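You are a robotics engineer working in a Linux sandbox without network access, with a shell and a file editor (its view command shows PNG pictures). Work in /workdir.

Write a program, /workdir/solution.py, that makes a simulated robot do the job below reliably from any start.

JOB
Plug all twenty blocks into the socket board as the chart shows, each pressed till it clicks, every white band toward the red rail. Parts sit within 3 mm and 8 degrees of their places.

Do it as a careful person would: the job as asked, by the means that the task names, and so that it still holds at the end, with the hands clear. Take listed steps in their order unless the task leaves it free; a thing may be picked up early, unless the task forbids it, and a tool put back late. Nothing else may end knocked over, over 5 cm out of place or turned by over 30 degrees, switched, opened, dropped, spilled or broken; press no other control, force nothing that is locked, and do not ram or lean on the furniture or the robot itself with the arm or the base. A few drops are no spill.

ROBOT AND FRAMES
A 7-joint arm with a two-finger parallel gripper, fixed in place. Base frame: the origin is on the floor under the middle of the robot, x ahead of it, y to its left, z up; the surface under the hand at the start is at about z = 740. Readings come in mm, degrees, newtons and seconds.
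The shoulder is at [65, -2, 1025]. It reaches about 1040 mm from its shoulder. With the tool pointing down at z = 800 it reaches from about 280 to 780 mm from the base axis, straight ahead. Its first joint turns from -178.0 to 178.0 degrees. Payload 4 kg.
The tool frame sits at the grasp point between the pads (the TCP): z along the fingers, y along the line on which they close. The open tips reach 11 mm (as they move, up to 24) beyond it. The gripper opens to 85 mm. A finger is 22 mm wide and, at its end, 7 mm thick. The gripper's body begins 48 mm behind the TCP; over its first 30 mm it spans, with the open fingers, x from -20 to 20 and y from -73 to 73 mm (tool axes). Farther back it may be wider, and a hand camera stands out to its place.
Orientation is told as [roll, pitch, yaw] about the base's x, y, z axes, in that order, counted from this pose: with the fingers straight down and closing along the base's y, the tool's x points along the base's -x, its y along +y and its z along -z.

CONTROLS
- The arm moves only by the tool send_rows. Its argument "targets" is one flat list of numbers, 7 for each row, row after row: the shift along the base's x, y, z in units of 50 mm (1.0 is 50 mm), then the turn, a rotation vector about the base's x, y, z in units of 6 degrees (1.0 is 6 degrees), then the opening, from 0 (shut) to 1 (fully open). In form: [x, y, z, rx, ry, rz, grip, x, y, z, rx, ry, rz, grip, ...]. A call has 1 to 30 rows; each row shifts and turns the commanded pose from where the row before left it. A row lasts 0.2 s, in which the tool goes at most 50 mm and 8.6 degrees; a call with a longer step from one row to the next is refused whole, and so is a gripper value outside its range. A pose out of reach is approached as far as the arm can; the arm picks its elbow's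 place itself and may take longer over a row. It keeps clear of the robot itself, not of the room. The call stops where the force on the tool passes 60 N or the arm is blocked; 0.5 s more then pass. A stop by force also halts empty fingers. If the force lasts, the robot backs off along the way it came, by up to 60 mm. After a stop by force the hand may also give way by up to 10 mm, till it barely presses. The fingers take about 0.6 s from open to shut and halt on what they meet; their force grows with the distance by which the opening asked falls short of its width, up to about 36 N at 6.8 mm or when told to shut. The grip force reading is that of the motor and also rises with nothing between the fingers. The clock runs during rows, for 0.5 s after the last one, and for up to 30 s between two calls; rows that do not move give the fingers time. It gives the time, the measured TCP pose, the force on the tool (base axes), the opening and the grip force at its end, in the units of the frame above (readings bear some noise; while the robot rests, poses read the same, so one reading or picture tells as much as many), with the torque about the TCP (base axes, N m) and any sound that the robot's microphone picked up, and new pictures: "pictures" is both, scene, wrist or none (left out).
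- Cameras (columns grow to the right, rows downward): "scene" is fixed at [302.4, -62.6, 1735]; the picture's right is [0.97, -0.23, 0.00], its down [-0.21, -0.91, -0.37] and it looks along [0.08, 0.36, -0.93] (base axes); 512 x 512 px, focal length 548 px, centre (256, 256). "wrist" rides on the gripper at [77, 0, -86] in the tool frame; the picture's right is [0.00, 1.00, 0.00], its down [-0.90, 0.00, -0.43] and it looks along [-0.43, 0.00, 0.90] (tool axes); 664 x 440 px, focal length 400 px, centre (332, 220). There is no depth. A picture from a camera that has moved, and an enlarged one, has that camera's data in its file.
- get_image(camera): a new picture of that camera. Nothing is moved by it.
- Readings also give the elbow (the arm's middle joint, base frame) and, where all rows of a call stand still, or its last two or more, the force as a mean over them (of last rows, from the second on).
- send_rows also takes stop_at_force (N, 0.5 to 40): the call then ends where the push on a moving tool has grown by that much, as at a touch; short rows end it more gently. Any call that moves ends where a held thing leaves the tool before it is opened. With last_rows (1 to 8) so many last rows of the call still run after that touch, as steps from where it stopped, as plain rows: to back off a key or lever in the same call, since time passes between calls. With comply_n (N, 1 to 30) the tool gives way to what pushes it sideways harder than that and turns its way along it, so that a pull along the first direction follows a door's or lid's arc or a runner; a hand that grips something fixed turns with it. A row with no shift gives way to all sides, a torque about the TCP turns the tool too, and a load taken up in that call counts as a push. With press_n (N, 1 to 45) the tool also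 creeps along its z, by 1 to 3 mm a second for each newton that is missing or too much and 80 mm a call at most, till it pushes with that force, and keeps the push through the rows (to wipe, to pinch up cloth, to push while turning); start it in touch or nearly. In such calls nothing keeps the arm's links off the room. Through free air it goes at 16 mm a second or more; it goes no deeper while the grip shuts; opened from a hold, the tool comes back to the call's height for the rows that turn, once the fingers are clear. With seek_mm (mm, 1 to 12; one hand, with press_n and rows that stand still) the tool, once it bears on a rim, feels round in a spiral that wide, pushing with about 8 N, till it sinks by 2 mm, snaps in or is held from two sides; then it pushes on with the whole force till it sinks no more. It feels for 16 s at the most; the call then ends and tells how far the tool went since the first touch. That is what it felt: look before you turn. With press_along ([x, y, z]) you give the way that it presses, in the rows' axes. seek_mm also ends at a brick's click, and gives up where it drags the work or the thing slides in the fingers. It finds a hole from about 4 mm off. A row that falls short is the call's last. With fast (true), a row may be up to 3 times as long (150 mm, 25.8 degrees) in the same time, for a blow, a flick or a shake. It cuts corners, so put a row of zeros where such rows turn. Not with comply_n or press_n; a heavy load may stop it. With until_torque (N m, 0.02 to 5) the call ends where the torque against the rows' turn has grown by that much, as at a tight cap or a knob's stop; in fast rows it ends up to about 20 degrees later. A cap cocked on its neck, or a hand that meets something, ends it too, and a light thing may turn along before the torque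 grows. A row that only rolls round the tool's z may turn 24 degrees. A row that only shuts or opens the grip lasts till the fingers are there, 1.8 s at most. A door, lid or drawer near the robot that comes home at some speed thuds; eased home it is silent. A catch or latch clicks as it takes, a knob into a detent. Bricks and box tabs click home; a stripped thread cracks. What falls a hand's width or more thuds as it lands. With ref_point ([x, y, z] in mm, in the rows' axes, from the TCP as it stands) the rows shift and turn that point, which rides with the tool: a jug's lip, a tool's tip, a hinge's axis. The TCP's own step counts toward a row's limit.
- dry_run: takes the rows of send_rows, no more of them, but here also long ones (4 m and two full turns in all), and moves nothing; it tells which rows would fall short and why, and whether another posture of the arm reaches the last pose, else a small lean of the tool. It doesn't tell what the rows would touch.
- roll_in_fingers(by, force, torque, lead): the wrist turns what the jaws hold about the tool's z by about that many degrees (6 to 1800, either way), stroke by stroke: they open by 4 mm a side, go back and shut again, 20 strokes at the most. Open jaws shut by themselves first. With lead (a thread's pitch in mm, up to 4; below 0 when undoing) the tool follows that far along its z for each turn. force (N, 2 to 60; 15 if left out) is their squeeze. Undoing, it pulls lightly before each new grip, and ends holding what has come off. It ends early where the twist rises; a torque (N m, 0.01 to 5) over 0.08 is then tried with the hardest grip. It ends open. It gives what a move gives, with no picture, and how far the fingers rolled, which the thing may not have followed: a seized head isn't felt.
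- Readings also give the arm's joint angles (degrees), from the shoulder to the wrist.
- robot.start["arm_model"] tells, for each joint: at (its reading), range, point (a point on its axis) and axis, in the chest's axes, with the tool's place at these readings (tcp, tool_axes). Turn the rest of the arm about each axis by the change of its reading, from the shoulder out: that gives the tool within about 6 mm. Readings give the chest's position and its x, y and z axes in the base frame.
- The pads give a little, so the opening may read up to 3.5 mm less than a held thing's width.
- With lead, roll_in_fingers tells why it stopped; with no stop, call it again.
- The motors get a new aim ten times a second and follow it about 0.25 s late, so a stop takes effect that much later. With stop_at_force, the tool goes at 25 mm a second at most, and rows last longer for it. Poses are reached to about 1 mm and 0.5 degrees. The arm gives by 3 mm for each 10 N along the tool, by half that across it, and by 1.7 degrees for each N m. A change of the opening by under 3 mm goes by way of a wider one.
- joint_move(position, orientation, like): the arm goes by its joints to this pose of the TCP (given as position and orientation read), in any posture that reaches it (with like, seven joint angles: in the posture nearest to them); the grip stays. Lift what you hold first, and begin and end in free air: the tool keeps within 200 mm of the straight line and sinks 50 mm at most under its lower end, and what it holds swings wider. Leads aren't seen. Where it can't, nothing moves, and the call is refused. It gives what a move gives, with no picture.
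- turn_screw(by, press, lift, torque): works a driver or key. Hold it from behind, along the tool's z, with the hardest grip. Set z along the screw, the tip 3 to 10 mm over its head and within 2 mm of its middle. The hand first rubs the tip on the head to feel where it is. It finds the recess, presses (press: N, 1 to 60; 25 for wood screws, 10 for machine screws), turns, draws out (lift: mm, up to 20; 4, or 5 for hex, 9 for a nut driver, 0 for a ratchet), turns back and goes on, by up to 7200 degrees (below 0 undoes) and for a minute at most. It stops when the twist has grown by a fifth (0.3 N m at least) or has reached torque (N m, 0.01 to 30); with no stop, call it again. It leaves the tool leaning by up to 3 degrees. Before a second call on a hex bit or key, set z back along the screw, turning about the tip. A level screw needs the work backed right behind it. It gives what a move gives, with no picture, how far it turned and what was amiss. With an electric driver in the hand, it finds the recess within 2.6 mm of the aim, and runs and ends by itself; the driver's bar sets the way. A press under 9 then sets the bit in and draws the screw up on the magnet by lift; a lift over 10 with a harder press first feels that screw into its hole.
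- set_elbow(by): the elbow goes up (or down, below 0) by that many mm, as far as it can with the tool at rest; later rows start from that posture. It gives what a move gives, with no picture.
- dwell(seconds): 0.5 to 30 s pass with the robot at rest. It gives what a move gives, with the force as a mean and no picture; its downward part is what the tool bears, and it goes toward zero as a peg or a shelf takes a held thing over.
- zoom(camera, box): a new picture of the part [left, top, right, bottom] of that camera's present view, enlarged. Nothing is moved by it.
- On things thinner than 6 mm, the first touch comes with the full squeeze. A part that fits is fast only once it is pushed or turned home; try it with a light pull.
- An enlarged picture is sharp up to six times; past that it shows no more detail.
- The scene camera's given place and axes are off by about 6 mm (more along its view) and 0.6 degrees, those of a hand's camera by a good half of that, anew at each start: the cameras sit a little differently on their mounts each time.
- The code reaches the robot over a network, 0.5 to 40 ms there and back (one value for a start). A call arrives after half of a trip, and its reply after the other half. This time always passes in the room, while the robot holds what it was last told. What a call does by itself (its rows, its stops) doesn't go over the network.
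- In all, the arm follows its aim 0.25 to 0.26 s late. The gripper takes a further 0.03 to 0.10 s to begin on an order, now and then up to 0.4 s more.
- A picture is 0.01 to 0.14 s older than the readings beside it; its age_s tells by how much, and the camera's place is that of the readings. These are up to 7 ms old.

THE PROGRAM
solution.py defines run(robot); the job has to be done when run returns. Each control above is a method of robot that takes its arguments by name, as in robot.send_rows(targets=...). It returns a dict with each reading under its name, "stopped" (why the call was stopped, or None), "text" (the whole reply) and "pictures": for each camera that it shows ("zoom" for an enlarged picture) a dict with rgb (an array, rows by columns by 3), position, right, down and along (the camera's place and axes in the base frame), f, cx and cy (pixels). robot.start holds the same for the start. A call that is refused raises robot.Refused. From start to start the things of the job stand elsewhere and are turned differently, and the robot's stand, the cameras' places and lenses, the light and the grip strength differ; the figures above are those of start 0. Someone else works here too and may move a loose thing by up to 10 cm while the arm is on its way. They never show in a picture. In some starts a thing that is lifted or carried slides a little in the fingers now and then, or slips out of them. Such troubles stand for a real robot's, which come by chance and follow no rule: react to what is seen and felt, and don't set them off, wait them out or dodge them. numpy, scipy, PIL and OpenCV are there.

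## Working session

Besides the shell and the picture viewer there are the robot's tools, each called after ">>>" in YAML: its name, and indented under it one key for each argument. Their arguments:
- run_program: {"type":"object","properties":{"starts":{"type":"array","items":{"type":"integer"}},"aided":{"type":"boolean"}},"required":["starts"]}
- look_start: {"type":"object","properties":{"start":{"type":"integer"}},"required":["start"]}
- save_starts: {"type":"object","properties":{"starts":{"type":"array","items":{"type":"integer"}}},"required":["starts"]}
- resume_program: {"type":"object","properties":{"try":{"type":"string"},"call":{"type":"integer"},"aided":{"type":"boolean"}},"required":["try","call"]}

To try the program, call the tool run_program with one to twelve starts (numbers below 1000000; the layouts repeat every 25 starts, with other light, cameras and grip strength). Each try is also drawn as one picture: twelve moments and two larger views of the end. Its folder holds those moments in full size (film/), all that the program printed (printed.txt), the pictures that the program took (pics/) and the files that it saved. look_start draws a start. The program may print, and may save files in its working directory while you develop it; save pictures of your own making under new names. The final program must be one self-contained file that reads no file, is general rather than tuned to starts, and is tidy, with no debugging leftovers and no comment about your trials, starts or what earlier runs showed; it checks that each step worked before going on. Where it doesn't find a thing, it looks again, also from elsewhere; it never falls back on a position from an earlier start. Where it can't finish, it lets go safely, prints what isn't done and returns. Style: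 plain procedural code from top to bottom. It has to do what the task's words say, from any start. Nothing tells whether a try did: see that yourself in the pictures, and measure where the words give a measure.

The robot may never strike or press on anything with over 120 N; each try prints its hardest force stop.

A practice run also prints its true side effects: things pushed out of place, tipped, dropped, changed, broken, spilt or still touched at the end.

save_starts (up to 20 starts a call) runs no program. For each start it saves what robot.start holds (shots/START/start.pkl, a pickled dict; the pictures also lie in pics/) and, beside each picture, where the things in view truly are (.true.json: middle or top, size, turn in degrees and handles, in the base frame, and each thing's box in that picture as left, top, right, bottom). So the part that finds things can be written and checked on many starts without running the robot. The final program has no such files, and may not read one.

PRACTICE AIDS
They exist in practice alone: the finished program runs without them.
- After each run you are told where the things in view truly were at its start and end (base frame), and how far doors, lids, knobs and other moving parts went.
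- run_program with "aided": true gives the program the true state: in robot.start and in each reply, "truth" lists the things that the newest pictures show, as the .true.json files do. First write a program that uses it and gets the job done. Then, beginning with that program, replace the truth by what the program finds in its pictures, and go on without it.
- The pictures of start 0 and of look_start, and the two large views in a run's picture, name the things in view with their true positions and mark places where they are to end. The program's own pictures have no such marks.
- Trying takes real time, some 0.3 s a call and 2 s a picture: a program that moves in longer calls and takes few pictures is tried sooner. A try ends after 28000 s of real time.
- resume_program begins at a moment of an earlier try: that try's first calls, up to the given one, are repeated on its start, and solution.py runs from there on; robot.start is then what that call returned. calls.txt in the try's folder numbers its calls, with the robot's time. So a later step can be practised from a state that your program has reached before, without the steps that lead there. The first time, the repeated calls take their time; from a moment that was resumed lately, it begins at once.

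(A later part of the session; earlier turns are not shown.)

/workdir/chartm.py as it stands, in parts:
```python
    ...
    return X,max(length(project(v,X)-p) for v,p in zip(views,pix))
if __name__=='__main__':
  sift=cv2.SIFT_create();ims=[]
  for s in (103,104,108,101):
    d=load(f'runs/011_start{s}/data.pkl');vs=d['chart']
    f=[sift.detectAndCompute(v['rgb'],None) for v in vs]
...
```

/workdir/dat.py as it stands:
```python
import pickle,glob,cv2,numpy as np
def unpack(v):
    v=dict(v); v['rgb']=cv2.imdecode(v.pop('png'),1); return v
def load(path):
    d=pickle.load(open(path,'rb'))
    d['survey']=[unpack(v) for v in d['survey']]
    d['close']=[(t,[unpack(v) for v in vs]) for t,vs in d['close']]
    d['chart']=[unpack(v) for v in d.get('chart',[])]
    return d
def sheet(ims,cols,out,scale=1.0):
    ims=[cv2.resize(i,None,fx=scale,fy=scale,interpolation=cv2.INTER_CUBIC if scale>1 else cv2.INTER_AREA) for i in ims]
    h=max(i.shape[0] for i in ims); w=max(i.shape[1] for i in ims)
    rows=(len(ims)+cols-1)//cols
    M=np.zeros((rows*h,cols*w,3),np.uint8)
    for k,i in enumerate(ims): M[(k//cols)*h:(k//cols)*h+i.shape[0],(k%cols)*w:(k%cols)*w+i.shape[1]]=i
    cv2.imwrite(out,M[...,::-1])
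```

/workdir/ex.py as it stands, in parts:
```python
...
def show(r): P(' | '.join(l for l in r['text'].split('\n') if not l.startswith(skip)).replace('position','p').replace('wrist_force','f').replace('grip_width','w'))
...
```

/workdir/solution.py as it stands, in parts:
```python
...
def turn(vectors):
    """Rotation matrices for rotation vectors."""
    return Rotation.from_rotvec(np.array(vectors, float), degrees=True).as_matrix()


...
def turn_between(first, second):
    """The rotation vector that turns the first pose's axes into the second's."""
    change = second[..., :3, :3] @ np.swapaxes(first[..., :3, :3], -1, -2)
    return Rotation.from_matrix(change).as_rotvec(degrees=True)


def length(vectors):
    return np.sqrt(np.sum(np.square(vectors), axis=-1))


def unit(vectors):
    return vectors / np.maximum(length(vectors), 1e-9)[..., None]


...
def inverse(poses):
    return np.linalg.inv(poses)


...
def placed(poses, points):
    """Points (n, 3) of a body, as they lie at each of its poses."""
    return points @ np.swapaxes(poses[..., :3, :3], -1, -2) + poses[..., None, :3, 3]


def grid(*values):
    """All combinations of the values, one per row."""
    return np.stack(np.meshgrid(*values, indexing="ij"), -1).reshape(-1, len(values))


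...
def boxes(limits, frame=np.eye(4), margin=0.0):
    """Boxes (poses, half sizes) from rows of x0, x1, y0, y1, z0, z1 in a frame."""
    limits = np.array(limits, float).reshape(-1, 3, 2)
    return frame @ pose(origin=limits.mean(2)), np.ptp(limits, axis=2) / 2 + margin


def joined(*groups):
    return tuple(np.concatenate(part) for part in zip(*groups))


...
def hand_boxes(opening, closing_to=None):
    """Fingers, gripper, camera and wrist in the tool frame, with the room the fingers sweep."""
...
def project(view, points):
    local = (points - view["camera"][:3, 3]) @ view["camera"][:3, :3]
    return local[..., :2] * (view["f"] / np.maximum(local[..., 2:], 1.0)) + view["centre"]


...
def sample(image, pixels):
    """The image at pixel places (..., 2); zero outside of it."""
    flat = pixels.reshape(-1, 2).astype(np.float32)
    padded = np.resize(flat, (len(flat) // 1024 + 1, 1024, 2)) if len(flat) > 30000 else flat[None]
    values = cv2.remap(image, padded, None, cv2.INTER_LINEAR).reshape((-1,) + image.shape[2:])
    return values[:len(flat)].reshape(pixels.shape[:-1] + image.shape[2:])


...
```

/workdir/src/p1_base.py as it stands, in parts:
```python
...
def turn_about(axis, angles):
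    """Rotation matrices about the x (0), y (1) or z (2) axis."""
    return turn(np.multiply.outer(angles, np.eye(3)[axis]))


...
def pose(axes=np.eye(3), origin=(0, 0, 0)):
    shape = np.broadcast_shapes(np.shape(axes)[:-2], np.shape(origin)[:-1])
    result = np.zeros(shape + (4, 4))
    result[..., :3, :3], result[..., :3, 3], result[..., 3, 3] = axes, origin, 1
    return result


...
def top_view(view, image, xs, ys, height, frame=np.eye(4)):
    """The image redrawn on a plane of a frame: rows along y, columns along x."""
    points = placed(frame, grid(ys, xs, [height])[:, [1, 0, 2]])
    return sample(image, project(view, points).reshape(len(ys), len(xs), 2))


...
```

View /workdir/v/m.png

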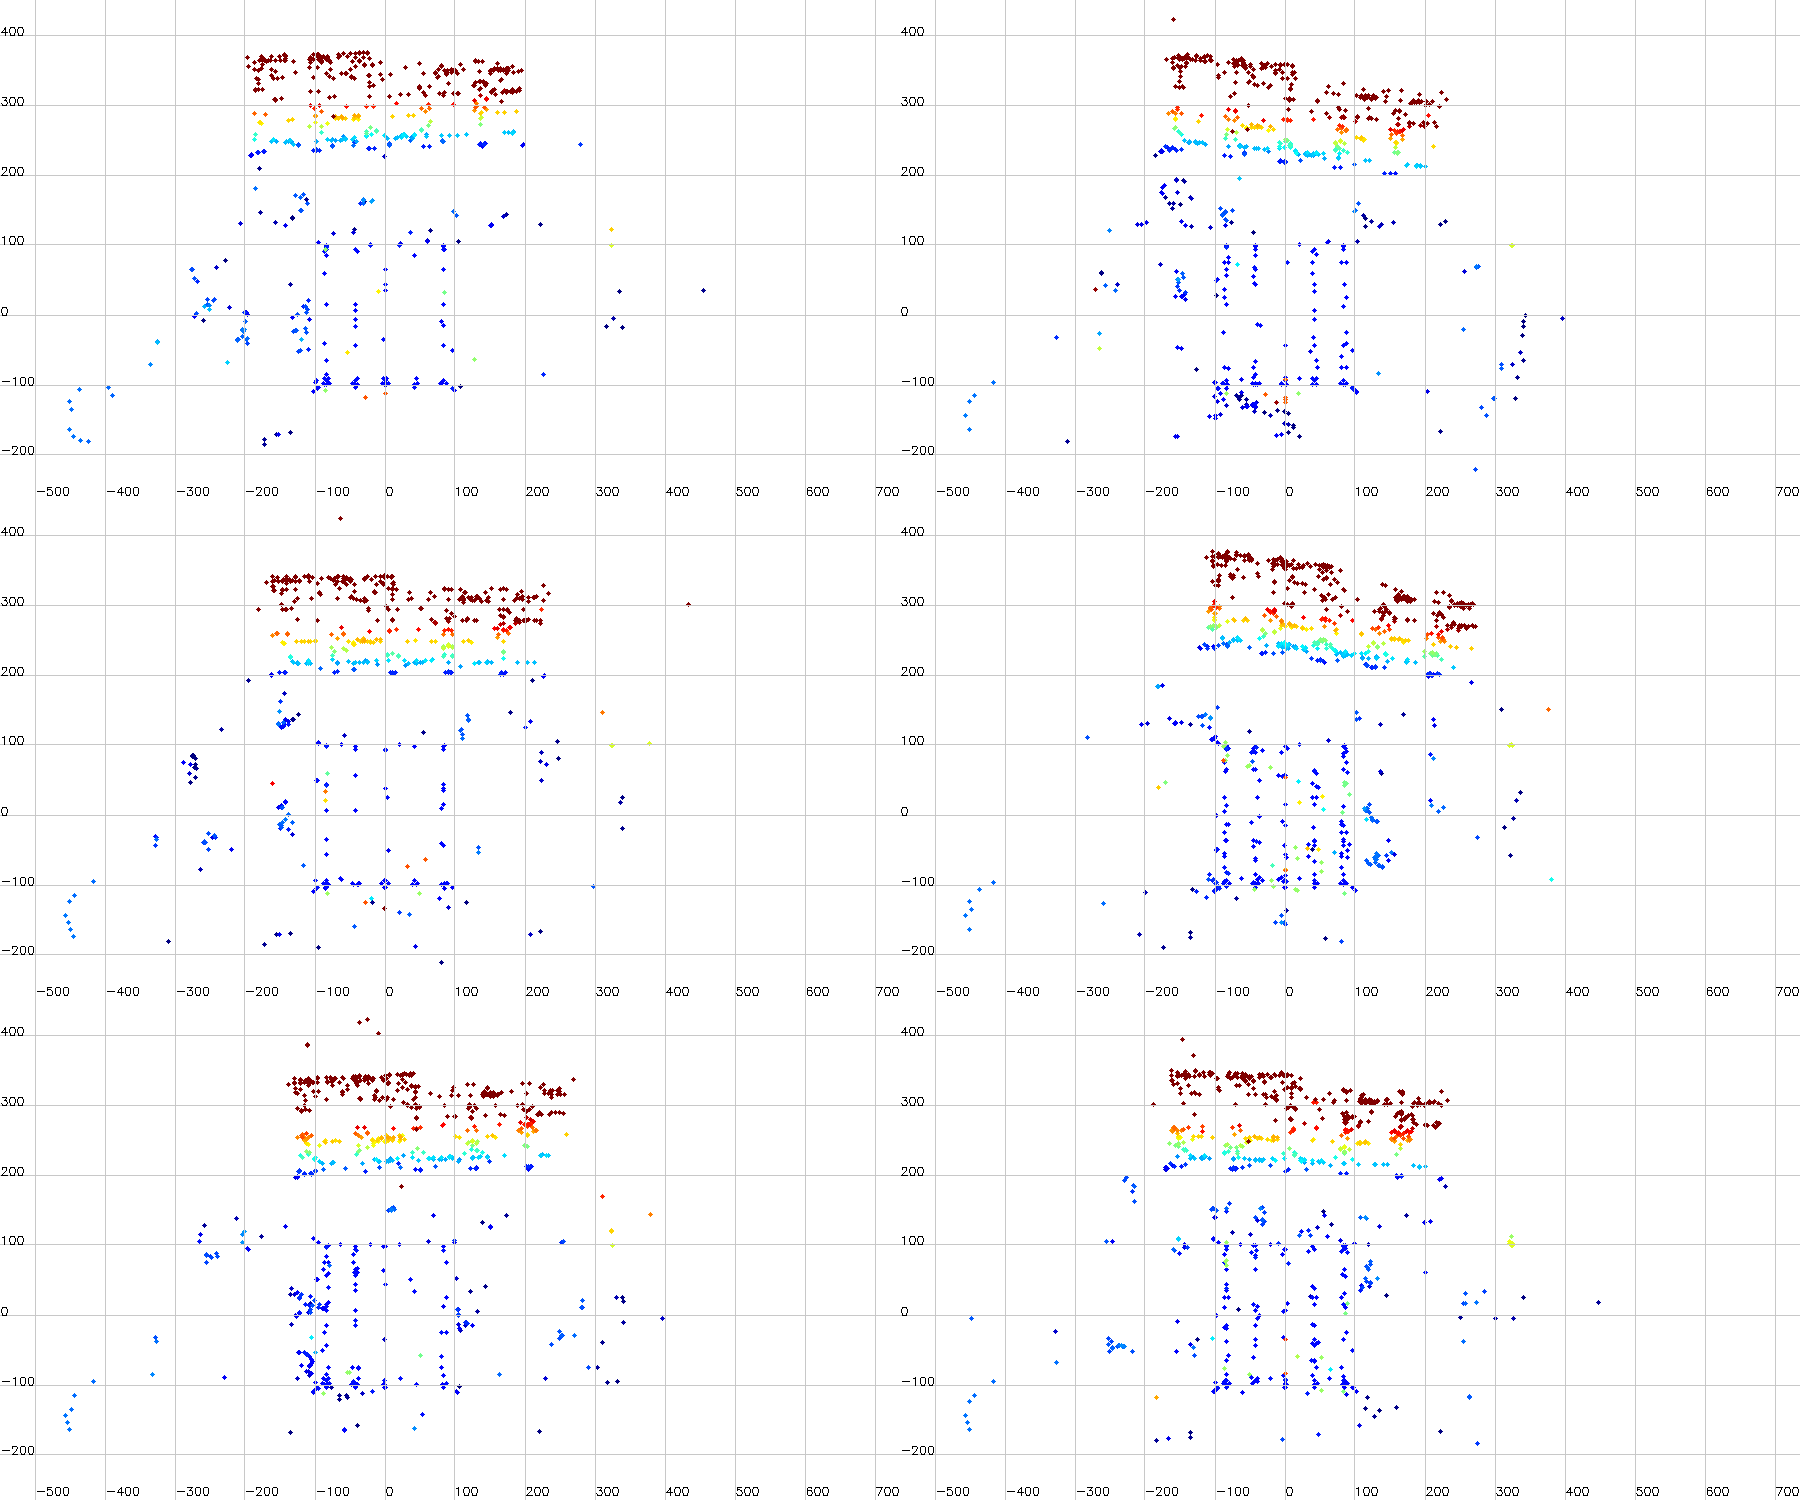

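```bash
cd /workdir; cat > m3.py <<'E'
from chartm import *
import warnings; warnings.simplefilter('ignore')
def fingers(v):
    m=np.ones((440,664),np.uint8)
    for sgn in (1,-1):
        p=np.array([[0,440],[60,395],[100,350],[160,280],[205,280],[210,370],[190,440]],float); p[:,0]=332+sgn*(p[:,0]-332)
        cv2.fillPoly(m,[p.astype(np.int32)],0)
    return m
def mosaic(vs,xs,ys,h,F=np.eye(4)):
    st=[]
    for v in vs:
        im=top_view(v,v['rgb'],xs,ys,h,F).astype(np.float16); ok=top_view(v,fingers(v)*255,xs,ys,h,F)>250
        im[~ok]=np.nan; st.append(im)
    st=np.array(st)
    return np.concatenate([np.nan_to_num(np.nanmedian(p.astype(np.float32),0)).astype(np.uint8) for p in np.array_split(st,8,1)])
def ticks(im,xs,ys,step):
    im=im.copy()
    for x in range(-1000,1000,step):
        if xs.min()<=x<=xs.max(): c=int(np.argmin(abs(xs-x))); cv2.line(im,(c,0),(c,10),(255,0,0)); cv2.putText(im,str(x),(c,20),0,.4,(255,0,0))
        if ys.min()<=x<=ys.max(): c=int(np.argmin(abs(ys-x))); cv2.line(im,(0,c),(10,c),(255,0,0)); cv2.putText(im,str(x),(10,c),0,.4,(255,0,0))
    return im
if __name__=='__main__':
    d=load('runs/011_start104/data.pkl');vs=d['survey']
    xs,ys=np.arange(-380,520,.75),np.arange(320,-270,-.75)
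    a=ticks(mosaic(vs,xs,ys,17),xs,ys,50)
    F=pose(turn_about(0,30),(323,98.7,88)); xs,ys=np.arange(-60,240,.5),np.arange(200,-100,-.5)
    b=ticks(mosaic(vs[14:19],xs,ys,0,F),xs,ys,20)
    im=np.zeros((790+440,1992,3),np.uint8); im[:a.shape[0],:a.shape[1]]=a; im[:600,1210:1810]=b
    for k,i in enumerate((9,16,17)): im[790:,k*664:k*664+664]=vs[i]['rgb']
    cv2.imwrite('v/m.png',im[...,::-1])
    for s in (103,104,108,101,105,109):
        d=load(f'runs/011_start{s}/data.pkl');vs=d['survey']
        xs=np.arange(-230,230,.25); ys=np.arange(-160,120,4.)
        for h in (17,):
            m=mosaic(vs,xs,ys,h)[...,0].astype(float); p=np.median(m,0); dark=p<0.55*np.median(p[abs(abs(xs)-176)<15]); e=xs[1:][np.diff(dark.astype(int))!=0]
            print(s,h,e[abs(e)>130])
E
python3 m3.py
```

```text
103 17 [-206.5  -201.25 -154.5  -149.   -136.75  132.25  134.    134.75  136.25  149.    154.75  201.    206.75  219.  ]
104 17 [-206.75 -201.5  -154.5  -149.25 -136.75  149.25  154.75  201.25  206.75  219.25  227.5 ]
108 17 [-206.5  -201.5  -154.5  -149.25 -136.75  132.75  135.25  135.5   135.75  149.    154.75  201.    206.75  219.25]
101 17 [-206.25 -201.75 -154.25 -149.5  -136.25  132.25  134.5   149.25  154.5   201.25  206.5   219.25  228.5   228.75  229.    229.5 ]
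105 17 [-206.5  -201.5  -154.5  -149.25 -136.5   149.25  154.5   201.25  206.5   219.25  228.25]
109 17 [-206.5  -201.5  -154.25 -149.25 -136.5   132.75  134.    149.25  154.5   201.5   206.75  219.5   225.25]
```

View /workdir/v/m.png

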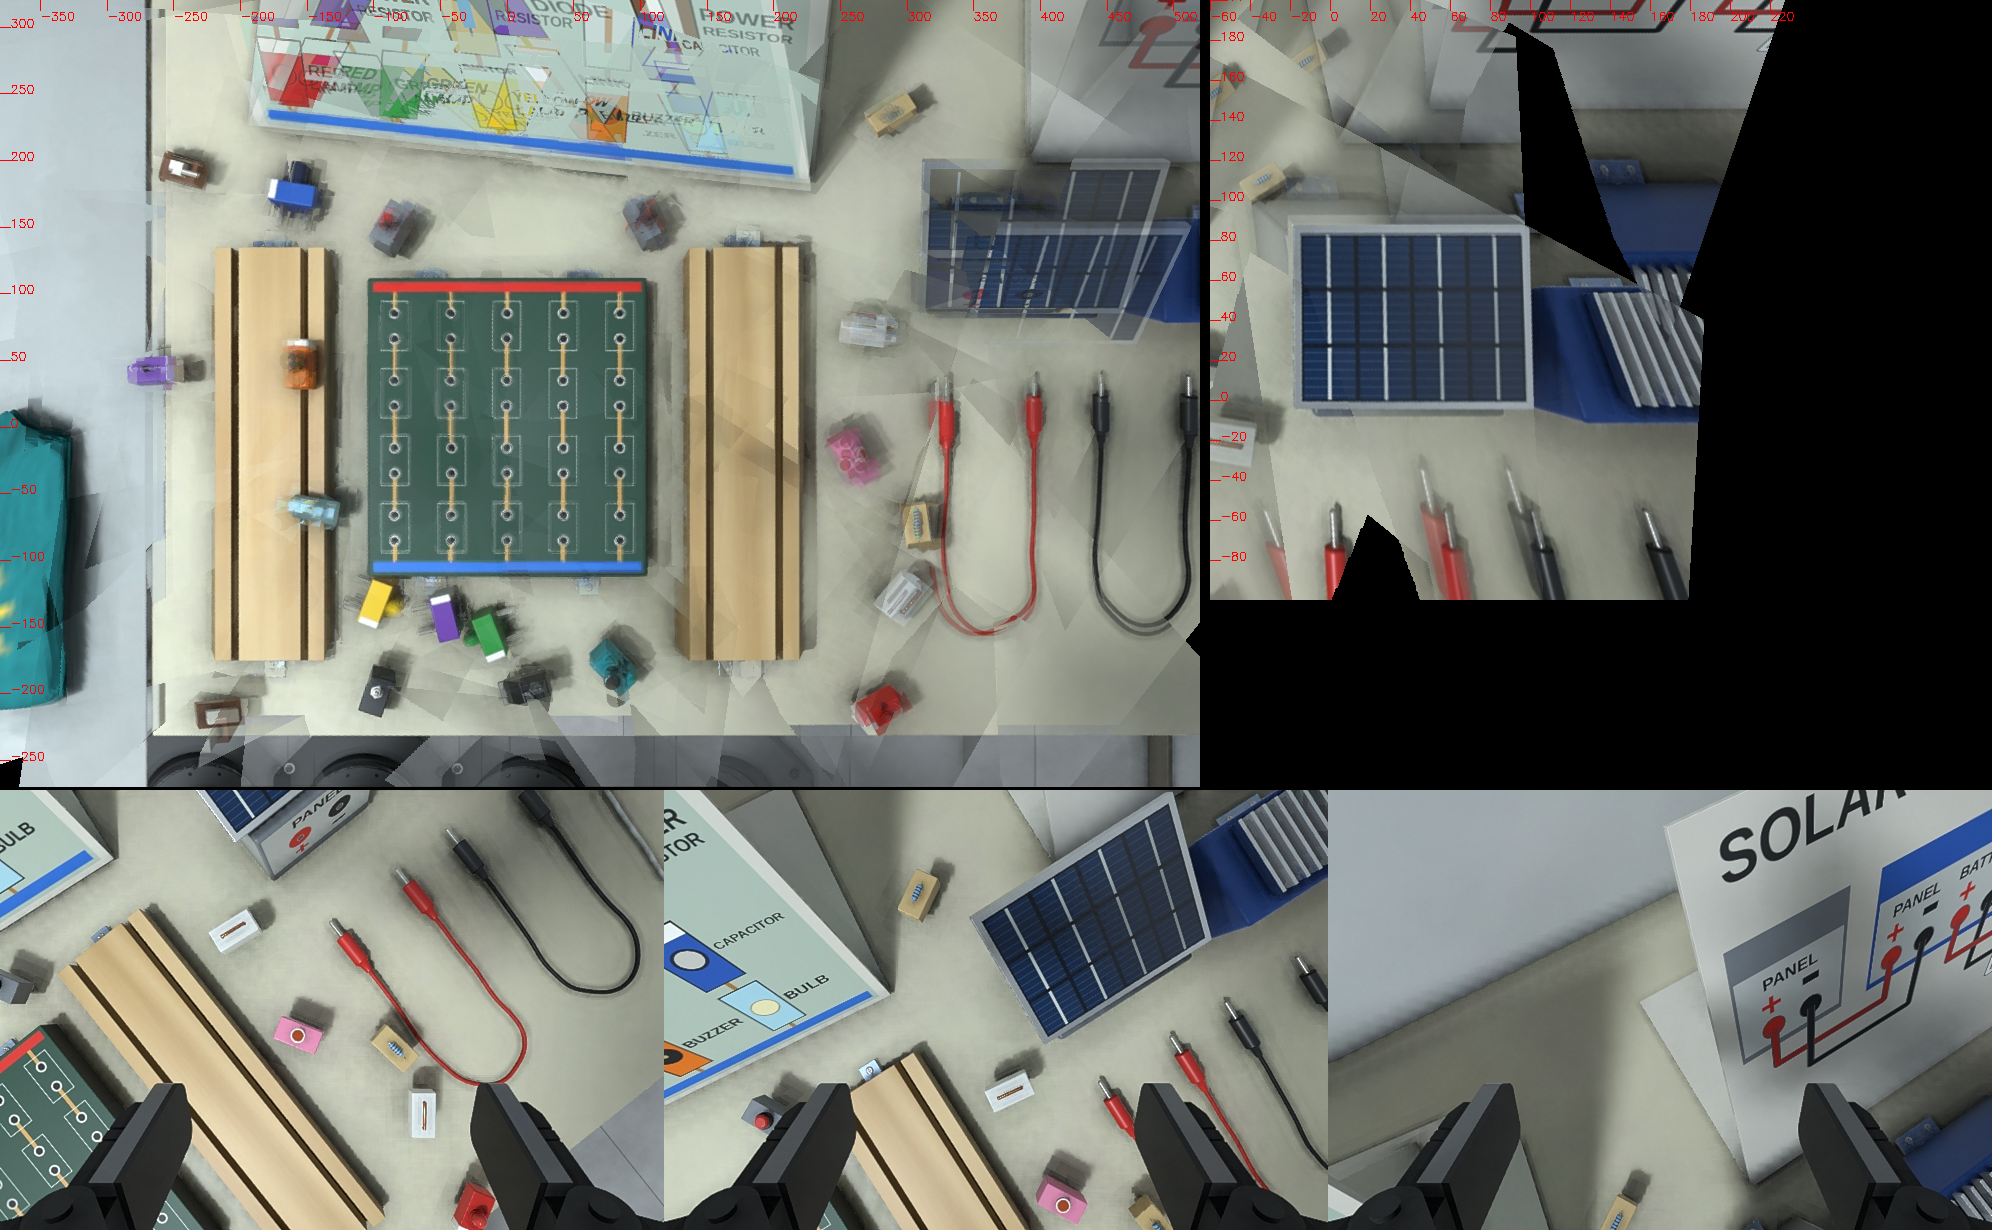

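```bash
cd /workdir; cat > tr.py <<'E'
from solution import *
from dat import *
import json,re
np.set_printoptions(suppress=True,linewidth=200,precision=2)
def truth(s,d):
    """all known truth of the layout, in bench frame"""
    out={}
    L=list(d.get('truth',[]))
    for k in (s%25,s%25+25):
        for f in glob.glob(f'shots/{k}/pics/*.true.json'): L+=json.load(open(f))['things']
    for t in L:
        if 'block' not in t['name']: continue
        X=placed(inverse(d['bench']),np.array([t['centre']]))[0]
        if any(k[0]==t['name'] and length(v['X']-X)<8 for k,v in out.items()): continue
        out[(t['name'],tuple(t['centre']))]=dict(name=t['name'][:-6],X=X,yaw=t['yaw']-turn_between(np.eye(4),d['bench'])[2],tilt=t['tilt'],foot=t['foot_top_z'][0]-740,top=t['foot_top_z'][1]-740,size=t['size'])
    return list(out.values())
def crop(v,X,r=32,n=150):
    c=project(v,X); s=r*v['f']/length(X-v['camera'][:3,3])
    g=np.stack(np.meshgrid(np.linspace(-s,s,n),np.linspace(-s,s,n)),-1)+c
    return cv2.remap(v['rgb'],g.astype(np.float32),None,cv2.INTER_CUBIC)
def allviews(d): return d['survey']+d['chart']+[v for t,vs in d['close'] for v in vs]
E
python3 - <<'E'
from tr import *
best={};sizes={}
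for s in range(100,112):
    d=load(f'runs/011_start{s}/data.pkl'); T=truth(s,d); print(s,len(T),end='; ')
    for t in T:
        sizes[t['name']]=t['size']
        for v in allviews(d):
            c=project(v,t['X'])
            if 50<c[0]<610 and 50<c[1]<240:
                dist=length(t['X']-v['camera'][:3,3]); sharp=cv2.Laplacian(d['survey'][0]['rgb'],cv2.CV_32F).std()
                side=abs(unit(t['X']-v['camera'][:3,3])[2])
                key=(t['name'],t['tilt']>60); sc=sharp**.3/dist*(1.3-side if t['tilt']<60 else side**4)
                if sc>best.get(key,(0,))[0]: best[key]=(sc,crop(v,t['X'],28,230))
print(sizes)
names=sorted(sizes); z=np.zeros((230,230,3),np.uint8)
sheet([best.get((n,k),(0,z))[1] for part in (names[:7],names[7:]) for k in (False,True) for n in part],7,'v/m.png')
E
```

```text
100 16; 101 18; 102 16; 103 16; 104 17; 105 16; 106 18; 107 19; 108 16; 109 16; 110 16; 111 16; {'toggle': [18.0, 34.0, 46.0], 'resistor': [18.0, 34.0, 35.0], 'diode': [18.0, 34.0, 36.0], 'red lamp': [18.0, 34.0, 42.0], 'push button': [18.0, 34.0, 38.0], 'link': [18.0, 34.0, 35.0], 'power resistor': [18.0, 34.0, 40.0], 'green lamp': [18.0, 34.0, 42.0], 'dimmer': [18.0, 34.0, 44.0], 'yellow lamp': [18.0, 34.0, 42.0], 'buzzer': [18.0, 34.0, 40.0], 'light sensor': [18.0, 34.0, 34.0], 'capacitor': [18.0, 34.0, 48.0]}
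```

View /workdir/v/m.png

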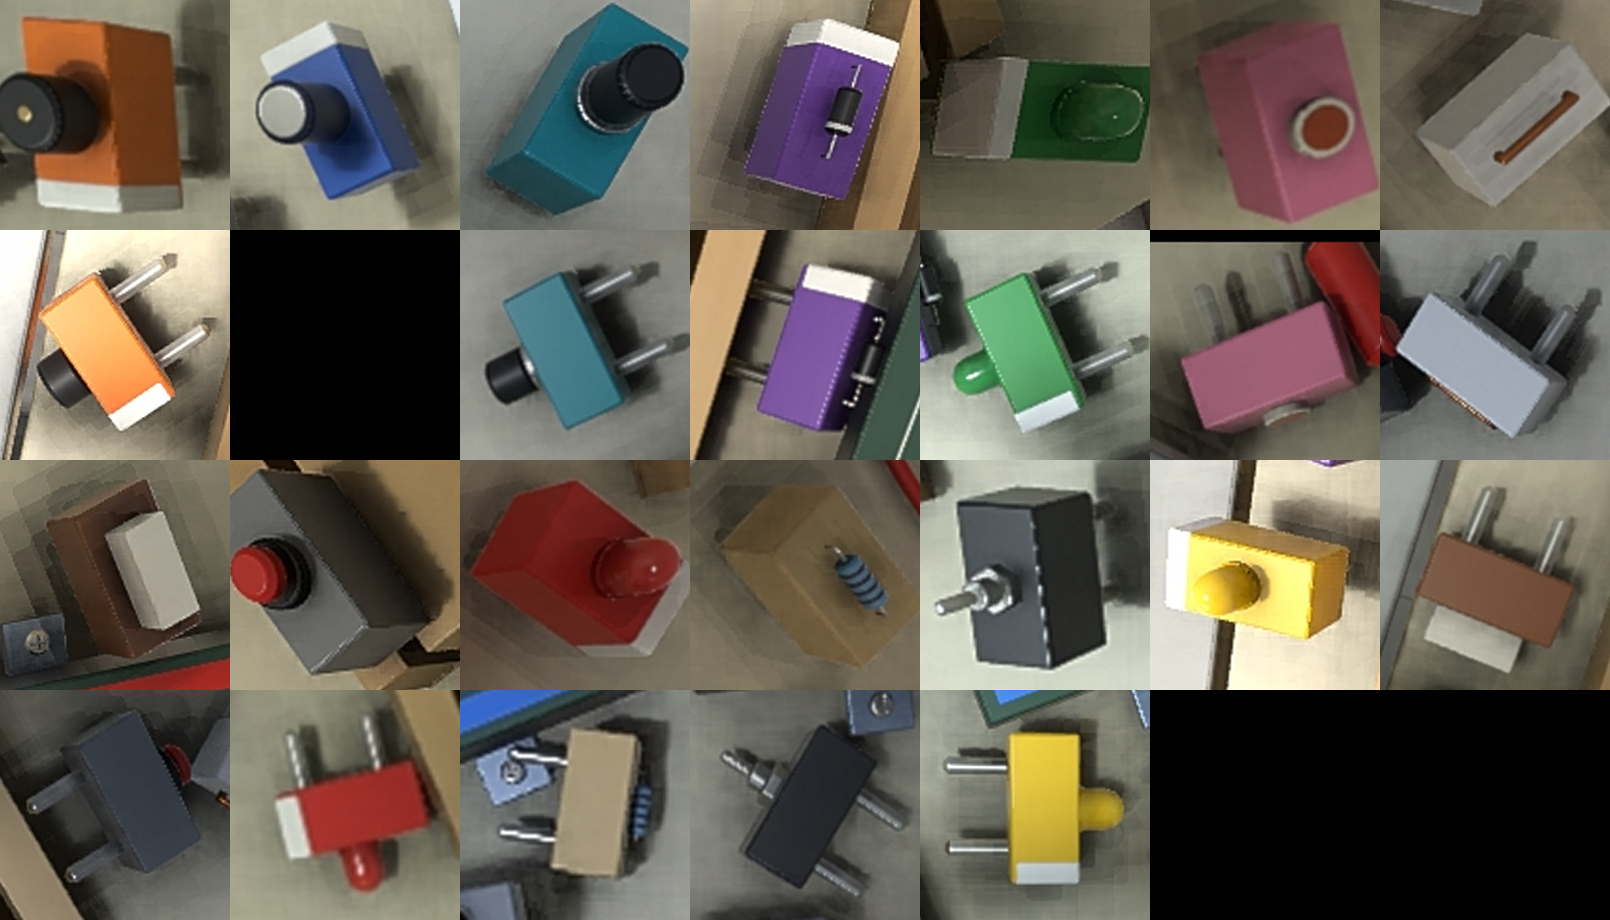

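```bash
cd /workdir; cat > src/p3_edges.py <<'E'


# ---------------------------------------------------------------- a block's shape and its edges

BODY = np.array([9.0, 17.0, 8.0])
PIN_TIPS = np.array([(0, 9.5, -23.0), (0, -9.5, -23.0)])
BAND_START = 12.0


def body_edges():
    """Points on the body's edges, the edges' directions, and the corner signs of the faces beside them."""
    points, directions, signs = [], [], []
    for axis, count in enumerate((4, 8, 4)):
        for first, second, part in grid((-1, 1), (-1, 1), (np.arange(count) + 0.5) / count * 2 - 1):
            points.append(np.insert([first, second], axis, 0.9 * part) * BODY)
            directions.append(np.eye(3)[axis])
            signs.append(np.insert([first, second], axis, 0))
    return np.array(points), np.array(directions), np.array(signs)


EDGE_POINTS, EDGE_DIRECTIONS, EDGE_SIGNS = body_edges()


def hidden(points, eye, solids):
    """Which points (n, 3) lie behind one of the boxes, seen from the eye."""
    to_box = inverse(solids[0])
    start = placed(to_box, points)
    way = placed(to_box, eye[None]) - start
    way = np.where(np.abs(way) < 1e-6, 1e-6, way)
    low, high = (-solids[1][:, None] - start) / way, (solids[1][:, None] - start) / way
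    enter, leave = np.minimum(low, high).max(2), np.maximum(low, high).min(2)
    return ((np.maximum(enter, 1.0 / length(way)) < leave) & (enter < 1)).any(0)


def edge_matches(view, block, covers, reach):
    """Where a view shows a block's edges: points of the block, edge normals, pixels and strengths."""
    eye = view["camera"][:3, 3]
    local_eye = placed(inverse(block), eye[None])[0]
    facing = np.where(EDGE_SIGNS == 0, -1, (EDGE_SIGNS * local_eye - BODY) / length(local_eye))
    points = placed(block, EDGE_POINTS)
    pixels = project(view, points)
    along = project(view, placed(block, EDGE_POINTS + EDGE_DIRECTIONS)) - pixels
    scale = view["f"] / length(local_eye)
    keep = ((facing.max(1) > 0.05) & (length(along) > 0.3 * scale) & (sample(view["clear"], pixels) > 250)
            & ~hidden(points, eye, covers))
    if not keep.any():
        return np.zeros((0, 3)), np.zeros((0, 2)), np.zeros((0, 2)), np.zeros(0)
    pixels, along = pixels[keep], along[keep]
    normals = unit(along)[:, ::-1] * (1, -1)
    step = max(0.5, 0.15 * scale)
    offsets = np.arange(-int(reach * scale / step) - 3, int(reach * scale / step) + 4) * step
    places = (pixels[:, None, None] + offsets[:, None, None] * normals[:, None, None]
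              + np.linspace(-1.5, 1.5, 5)[:, None] * along[:, None, None])
    profile = np.log(sample(view["rgb"], places).mean(2) + 20)
    rise = profile[:, 3:] + profile[:, 2:-1] - profile[:, 1:-2] - profile[:, :-3]
    slope = length(rise) + length(rise - rise.mean(2, keepdims=True))
    offsets = (offsets[1:-2] + offsets[2:-1]) / 2
    before, middle, after = slope[:, :-2], slope[:, 1:-1], slope[:, 2:]
    strength = middle ** 2 / (middle ** 2 + 0.12 ** 2) * (middle >= before) * (middle > after)
    best = (strength * np.exp(-(offsets[1:-1] / (reach * scale)) ** 2)).argmax(1)
    rows = np.arange(len(best))
    peak = (before - after)[rows, best] / (2 * (before - 2 * middle + after)[rows, best] - 1e-9)
    found = pixels + (offsets[1:-1][best] + np.clip(peak, -1, 1) * step)[:, None] * normals
    return EDGE_POINTS[keep], normals, found, strength[rows, best]


def nudged(block, changes):
    """A block's pose after shifts and turns (..., 6) along its own axes."""
    return block @ pose(turn(changes[..., 3:]), changes[..., :3])


def fit_edges(views, block, part, solids, reaches=(3.0, 2.0, 1.5, 1.0, 0.8), freedom=np.eye(6)):
    """Settle a block's pose on the edges in the views; also tell the share of its edges that show."""
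    share = 0.0
    for reach in reaches:
        covers = joined(solids, (block @ part[0], part[1]))
        probes = nudged(block, np.vstack([np.zeros(6), 0.1 * freedom]))
        slopes, misses, weights = [], [], []
        for view in views:
            points, normals, found, strength = edge_matches(view, block, covers, reach)
            scale = view["f"] / length(block[:3, 3] - view["camera"][:3, 3])
            off = np.sum((project(view, placed(probes, points)) - found) * normals, -1) / scale
            slopes.append((off[1:] - off[0]).T / 0.1)
            misses.append(off[0])
            weights.append(strength)
        slopes, misses, weights = np.concatenate(slopes), np.concatenate(misses), np.concatenate(weights)
        if len(misses) < 8:
            return block, 0.0
        change = np.zeros(len(freedom))
        damping = np.diag(np.square(freedom) @ (0.1, 0.1, 0.1, 0.005, 0.005, 0.005))
        for spread in (reach, reach / 2, reach / 3, reach / 3):
            trust = weights / (1 + ((misses + slopes @ change) / spread) ** 2) ** 2
            change = -np.linalg.solve(slopes.T * trust @ slopes + damping, slopes.T * trust @ misses)
        block = nudged(block, change @ freedom)
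        share = np.mean(weights * np.exp(-((misses + slopes @ change) / 0.55) ** 2))
    return block, share


def clear_of_fingers(view):
    """A mask of the part of a wrist view that the hand doesn't hide."""
    mask = np.zeros(view["rgb"].shape[:2], np.uint8)
    mask[3:-3, 3:-3] = 255
    camera = dict(view, camera=inverse(view["tool"]) @ view["camera"])
    frames, halves = hand_boxes(view["opening"])
    for frame, half in zip(frames[:8], halves[:8]):
        corners = project(camera, placed(frame, grid(*[(-1, 1)] * 3) * (half + 0.5)))
        cv2.fillConvexPoly(mask, cv2.convexHull(np.round(corners).astype(np.int32)), 0)
    return mask
E
cat > build.sh <<'E'
cat src/p[0-9]*.py "$@" > solution.py
E
sh build.sh; cat > f1.py <<'E'
from tr import *
PART={'toggle':(3,4,15),'resistor':(2.2,6,4),'diode':(2.5,4.5,5),'red lamp':(4.5,4.5,11),'green lamp':(4.5,4.5,11),'yellow lamp':(4.5,4.5,11),'push button':(5,5,7),'link':(1.2,10,4),'power resistor':(4.5,11,9),'dimmer':(5.5,5.5,13),'buzzer':(6.5,6.5,9),'light sensor':(4.5,4.5,3),'capacitor':(5,5,17),'bulb':(5,5,17)}
FIX=boxes([(-105,105,-111,111,0,20),(137,219,-175,135,0,17),(-219,-137,-175,135,0,17)])
def partbox(n): x,y,h=PART[n]; return boxes([(-x,x,-y,y,8,8+h)])
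def seeing(vs,X): return [v for v in vs if sample(v['clear'],project(v,X[None]))[0]>250 and length(X-v['camera'][:3,3])<480]
if __name__=='__main__':
  import time
  res=[];out={}
  for s in range(100,112):
    d=load(f'runs/011_start{s}/data.pkl'); T=truth(s,d); vs=allviews(d)
    for v in vs: v['clear']=clear_of_fingers(v)
    if s==100: sheet([vs[0]['rgb']//2+vs[0]['clear'][...,None]//2],1,'v/m.png')
    out[s]=[]
    for t in T:
        if t['tilt']>0: continue
        B=pose(turn_about(2,t['yaw']),(*t['X'][:2],t['foot']+23))
        sv=seeing(d['survey'],B[:3,3]); t0=time.time()
        if len(sv)<2: print('few',s,t); continue
        B1,sh=fit_edges(sv,B,partbox(t['name']),FIX); dt=time.time()-t0
        B2,sh2=fit_edges(seeing(vs,B[:3,3]),B,partbox(t['name']),FIX)
        e=lambda A:np.r_[(inverse(B)@A)[:3,3],turn_between(np.eye(4),inverse(B)@A)]
        res.append(np.r_[e(B1),sh,e(B2),sh2,len(sv),dt]); out[s].append((t['name'],B2))
        if np.abs(e(B1)[:3]).max()>1.5 or np.abs(e(B1)[3:]).max()>3.5: print(s,t['name'],res[-1])
  res=np.array(res); print(len(res)); print(res.mean(0)); print(res.std(0)); print(res.min(0))
  pickle.dump(out,open('upright.pkl','wb'))
E
python3 f1.py
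```

```text
100 toggle [-0.18  0.02 -1.34 -2.11 -4.96 -0.36  0.47 -0.18  0.02 -1.35 -2.37 -4.73 -0.4   0.48  7.    0.07]
100 dimmer [ 0.89  0.05  0.47 -0.21 -4.14 -0.07  0.43  0.98  0.21  0.11  0.18 -3.49  0.18  0.43  8.    0.07]
few 101 {'name': 'diode', 'X': array([ -60.03, -190.54,   17.78]), 'yaw': np.float64(221.0115314994481), 'tilt': 0, 'foot': 0.0, 'top': 36.0, 'size': [18.0, 34.0, 36.0]}
101 power resistor [-0.72  0.7  -0.25  2.04  3.6   0.26  0.6  -0.65  0.69  0.68  1.71  2.01  0.73  0.57  2.    0.02]
101 toggle [ 0.09  1.21  0.12  3.57  3.18 -0.37  0.54 -0.04  0.49  1.28 -0.57 -0.1   0.19  0.56  3.    0.03]
102 power resistor [ 0.49  0.34 -0.57  2.06 -3.81  0.74  0.68  0.03  0.17 -0.01  1.1   0.04 -0.82  0.64  2.    0.02]
few 103 {'name': 'red lamp', 'X': array([ -64.  , -205.97,   20.74]), 'yaw': np.float64(-98.99207765613954), 'tilt': 0, 'foot': 0.0, 'top': 42.0, 'size': [18.0, 34.0, 42.0]}
few 104 {'name': 'power resistor', 'X': array([-217.1 , -212.3 ,   20.26]), 'yaw': np.float64(95.0363966539655), 'tilt': 0, 'foot': 0.0, 'top': 40.0, 'size': [18.0, 34.0, 40.0]}
few 104 {'name': 'toggle', 'X': array([ -96.9 , -196.67,   23.26]), 'yaw': np.float64(162.03639665396548), 'tilt': 0, 'foot': 0.0, 'top': 46.0, 'size': [18.0, 34.0, 46.0]}
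105 toggle [ 0.3   0.56 -0.08  1.04 -3.7  -0.16  0.74  0.03  0.26 -0.45  0.28 -0.5   0.16  0.57  2.    0.02]
106 toggle [-0.86 -0.12 -0.98 -4.18 -1.34 -0.33  0.51 -1.44 -0.23 -1.42 -4.37  1.13  0.41  0.56  3.    0.03]
few 107 {'name': 'toggle', 'X': array([-119.87, -215.53,   22.73]), 'yaw': np.float64(205.02072439691761), 'tilt': 0, 'foot': 0.0, 'top': 46.0, 'size': [18.0, 34.0, 46.0]}
108 toggle [-0.22 -0.93 -0.83 -4.39  2.05  0.44  0.71 -0.4  -0.68 -0.54 -2.75  1.27  0.42  0.67  2.    0.02]
few 108 {'name': 'diode', 'X': array([-105.46, -206.49,   17.83]), 'yaw': np.float64(96.98620289296836), 'tilt': 0, 'foot': 0.0, 'top': 36.0, 'size': [18.0, 34.0, 36.0]}
109 push button [-0.96  0.09 -0.11  3.96  0.46 -0.4   0.61 -0.83  0.06 -0.3   1.56 -0.63 -0.01  0.62  4.    0.03]
109 yellow lamp [ 0.73 -0.56  0.05  2.38 -3.57  0.24  0.5   0.2  -0.39  0.36  2.85 -0.16 -0.97  0.51  4.    0.04]
few 110 {'name': 'diode', 'X': array([-229.36, -221.25,   18.22]), 'yaw': np.float64(93.9949548416549), 'tilt': 0, 'foot': 0.0, 'top': 36.0, 'size': [18.0, 34.0, 36.0]}
110 push button [ 0.11  0.48  0.51 -0.11 -3.74 -0.37  0.52 -0.02  0.37  0.12 -0.21 -2.19 -0.46  0.54  5.    0.04]
110 toggle [ 0.11 -0.53  1.5  -1.01 -2.   -0.49  0.37  0.09 -0.56  1.61 -0.99 -2.94 -0.28  0.4   5.    0.02]
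153
[-0.06  0.07 -0.17  0.3  -0.08  0.11  0.61 -0.07  0.06 -0.12  0.15 -0.15  0.07  0.61  5.13  0.04]
[0.55 0.59 0.46 1.45 1.8  0.69 0.08 0.56 0.58 0.45 1.26 1.54 0.58 0.07 2.01 0.02]
[-1.32 -1.22 -1.34 -4.39 -4.96 -1.75  0.37 -1.44 -1.21 -1.42 -4.37 -4.73 -1.66  0.4   2.    0.02]
```

View /workdir/v/m.png

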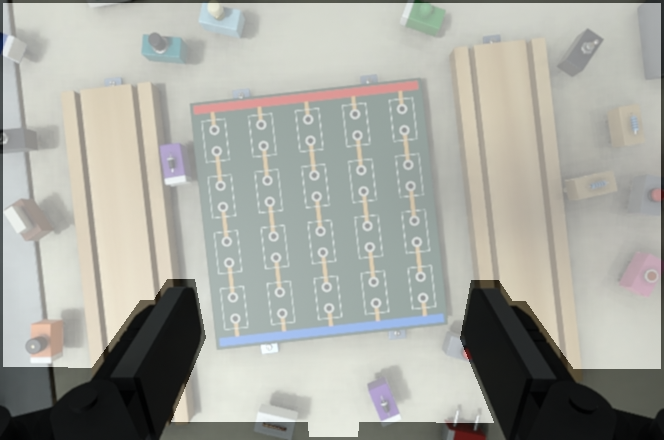

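```bash
cd /workdir; cat > f2.py <<'E'
from f1 import *
U=pickle.load(open('upright.pkl','rb'))
rows=[];ims=[]
for s in range(100,112):
    d=load(f'runs/011_start{s}/data.pkl'); vs=allviews(d)
    for v in vs: v['clear']=clear_of_fingers(v)
    for n,B in U[s]:
        B=pose(turn_about(2,turn_between(np.eye(4),B)[2]),(*B[:2,3],23 if B[2,3]<24.2 else 25))
        sv=seeing(vs,B[:3,3])
        for v in sv:
            p,nr,f,st=edge_matches(v,B,joined(FIX,(B@partbox(n)[0],partbox(n)[1])),1.5)
            eye=placed(inverse(B),v['camera'][:3,3][None])[0]; sc=v['f']/length(eye)
            sg=np.where(np.abs(np.abs(p)-BODY)<1e-6,np.sign(p),0); vis=(sg*eye-BODY>0).sum(1)
            px=project(v,placed(B,p)); out=np.sign(np.sum((px-project(v,B[:3,3]))*nr,1))
            off=np.sum((f-px)*nr,1)*out/sc
            for k in range(len(p)): rows.append((list(PART).index(n),vis[k],sg[k,2],off[k],st[k],sc,np.argmin(abs(sg[k]))))
            if n in('toggle','link','resistor') and sc>1.9 and len(ims)<12 and np.random.rand()<.6:
                c=project(v,B[:3,3]); r=28*sc; im=crop(v,B[:3,3],28,400)
                for a,b,w in zip(px,f,st):
                    cv2.circle(im,tuple(((a-c)/r*199.5+199.5).round().astype(int)),2,(0,255,0),-1); cv2.circle(im,tuple(((b-c)/r*199.5+199.5).round().astype(int)),2,(255,0,0) if w>.5 else (0,0,255),-1)
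                ims.append(im)
R=np.array(rows); R=R[R[:,4]>.5]
for k,n in enumerate(PART):
    r=R[R[:,0]==k]
    if len(r): print(n.ljust(15),[ (float(np.median(q[:,3]).round(2)),float(q[:,3].std().round(2))) if len(q) else None for q in (r[(r[:,1]==1)&(r[:,2]==1)],r[(r[:,1]==1)&(r[:,2]==-1)],r[(r[:,1]==1)&(r[:,2]==0)],r[r[:,1]==2])])
sheet(ims,4,'v/m.png')
E
python3 f2.py
```

```text
toggle          [(-0.56, 0.5), (-0.23, 0.53), (-0.69, 0.51), (-0.01, 0.44)]
resistor        [(-0.23, 0.4), (-0.19, 0.36), (-0.44, 0.4), (0.05, 0.46)]
diode           [(-0.27, 0.45), (-0.23, 0.42), (-0.36, 0.42), (0.04, 0.48)]
red lamp        [(-0.38, 0.5), (-0.32, 0.48), (-0.27, 0.5), (0.04, 0.49)]
green lamp      [(-0.32, 0.45), (-0.37, 0.5), (-0.32, 0.44), (-0.01, 0.51)]
yellow lamp     [(-0.29, 0.5), (-0.26, 0.42), (-0.42, 0.42), (0.11, 0.5)]
push button     [(-0.35, 0.42), (-0.22, 0.4), (-0.49, 0.42), (-0.01, 0.51)]
link            [(-0.18, 0.36), (-0.11, 0.32), (-0.24, 0.36), (0.09, 0.51)]
power resistor  [(-0.37, 0.4), (-0.28, 0.44), (-0.63, 0.45), (-0.02, 0.41)]
dimmer          [(-0.55, 0.52), (-0.22, 0.48), (-0.7, 0.53), (0.1, 0.55)]
buzzer          [(-0.24, 0.5), (-0.26, 0.45), (-0.4, 0.43), (0.09, 0.5)]
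light sensor    [(-0.16, 0.36), (-0.26, 0.32), (-0.44, 0.4), (0.06, 0.47)]
capacitor       [(-0.4, 0.41), (-0.12, 0.46), (-0.44, 0.41), (0.13, 0.41)]
```

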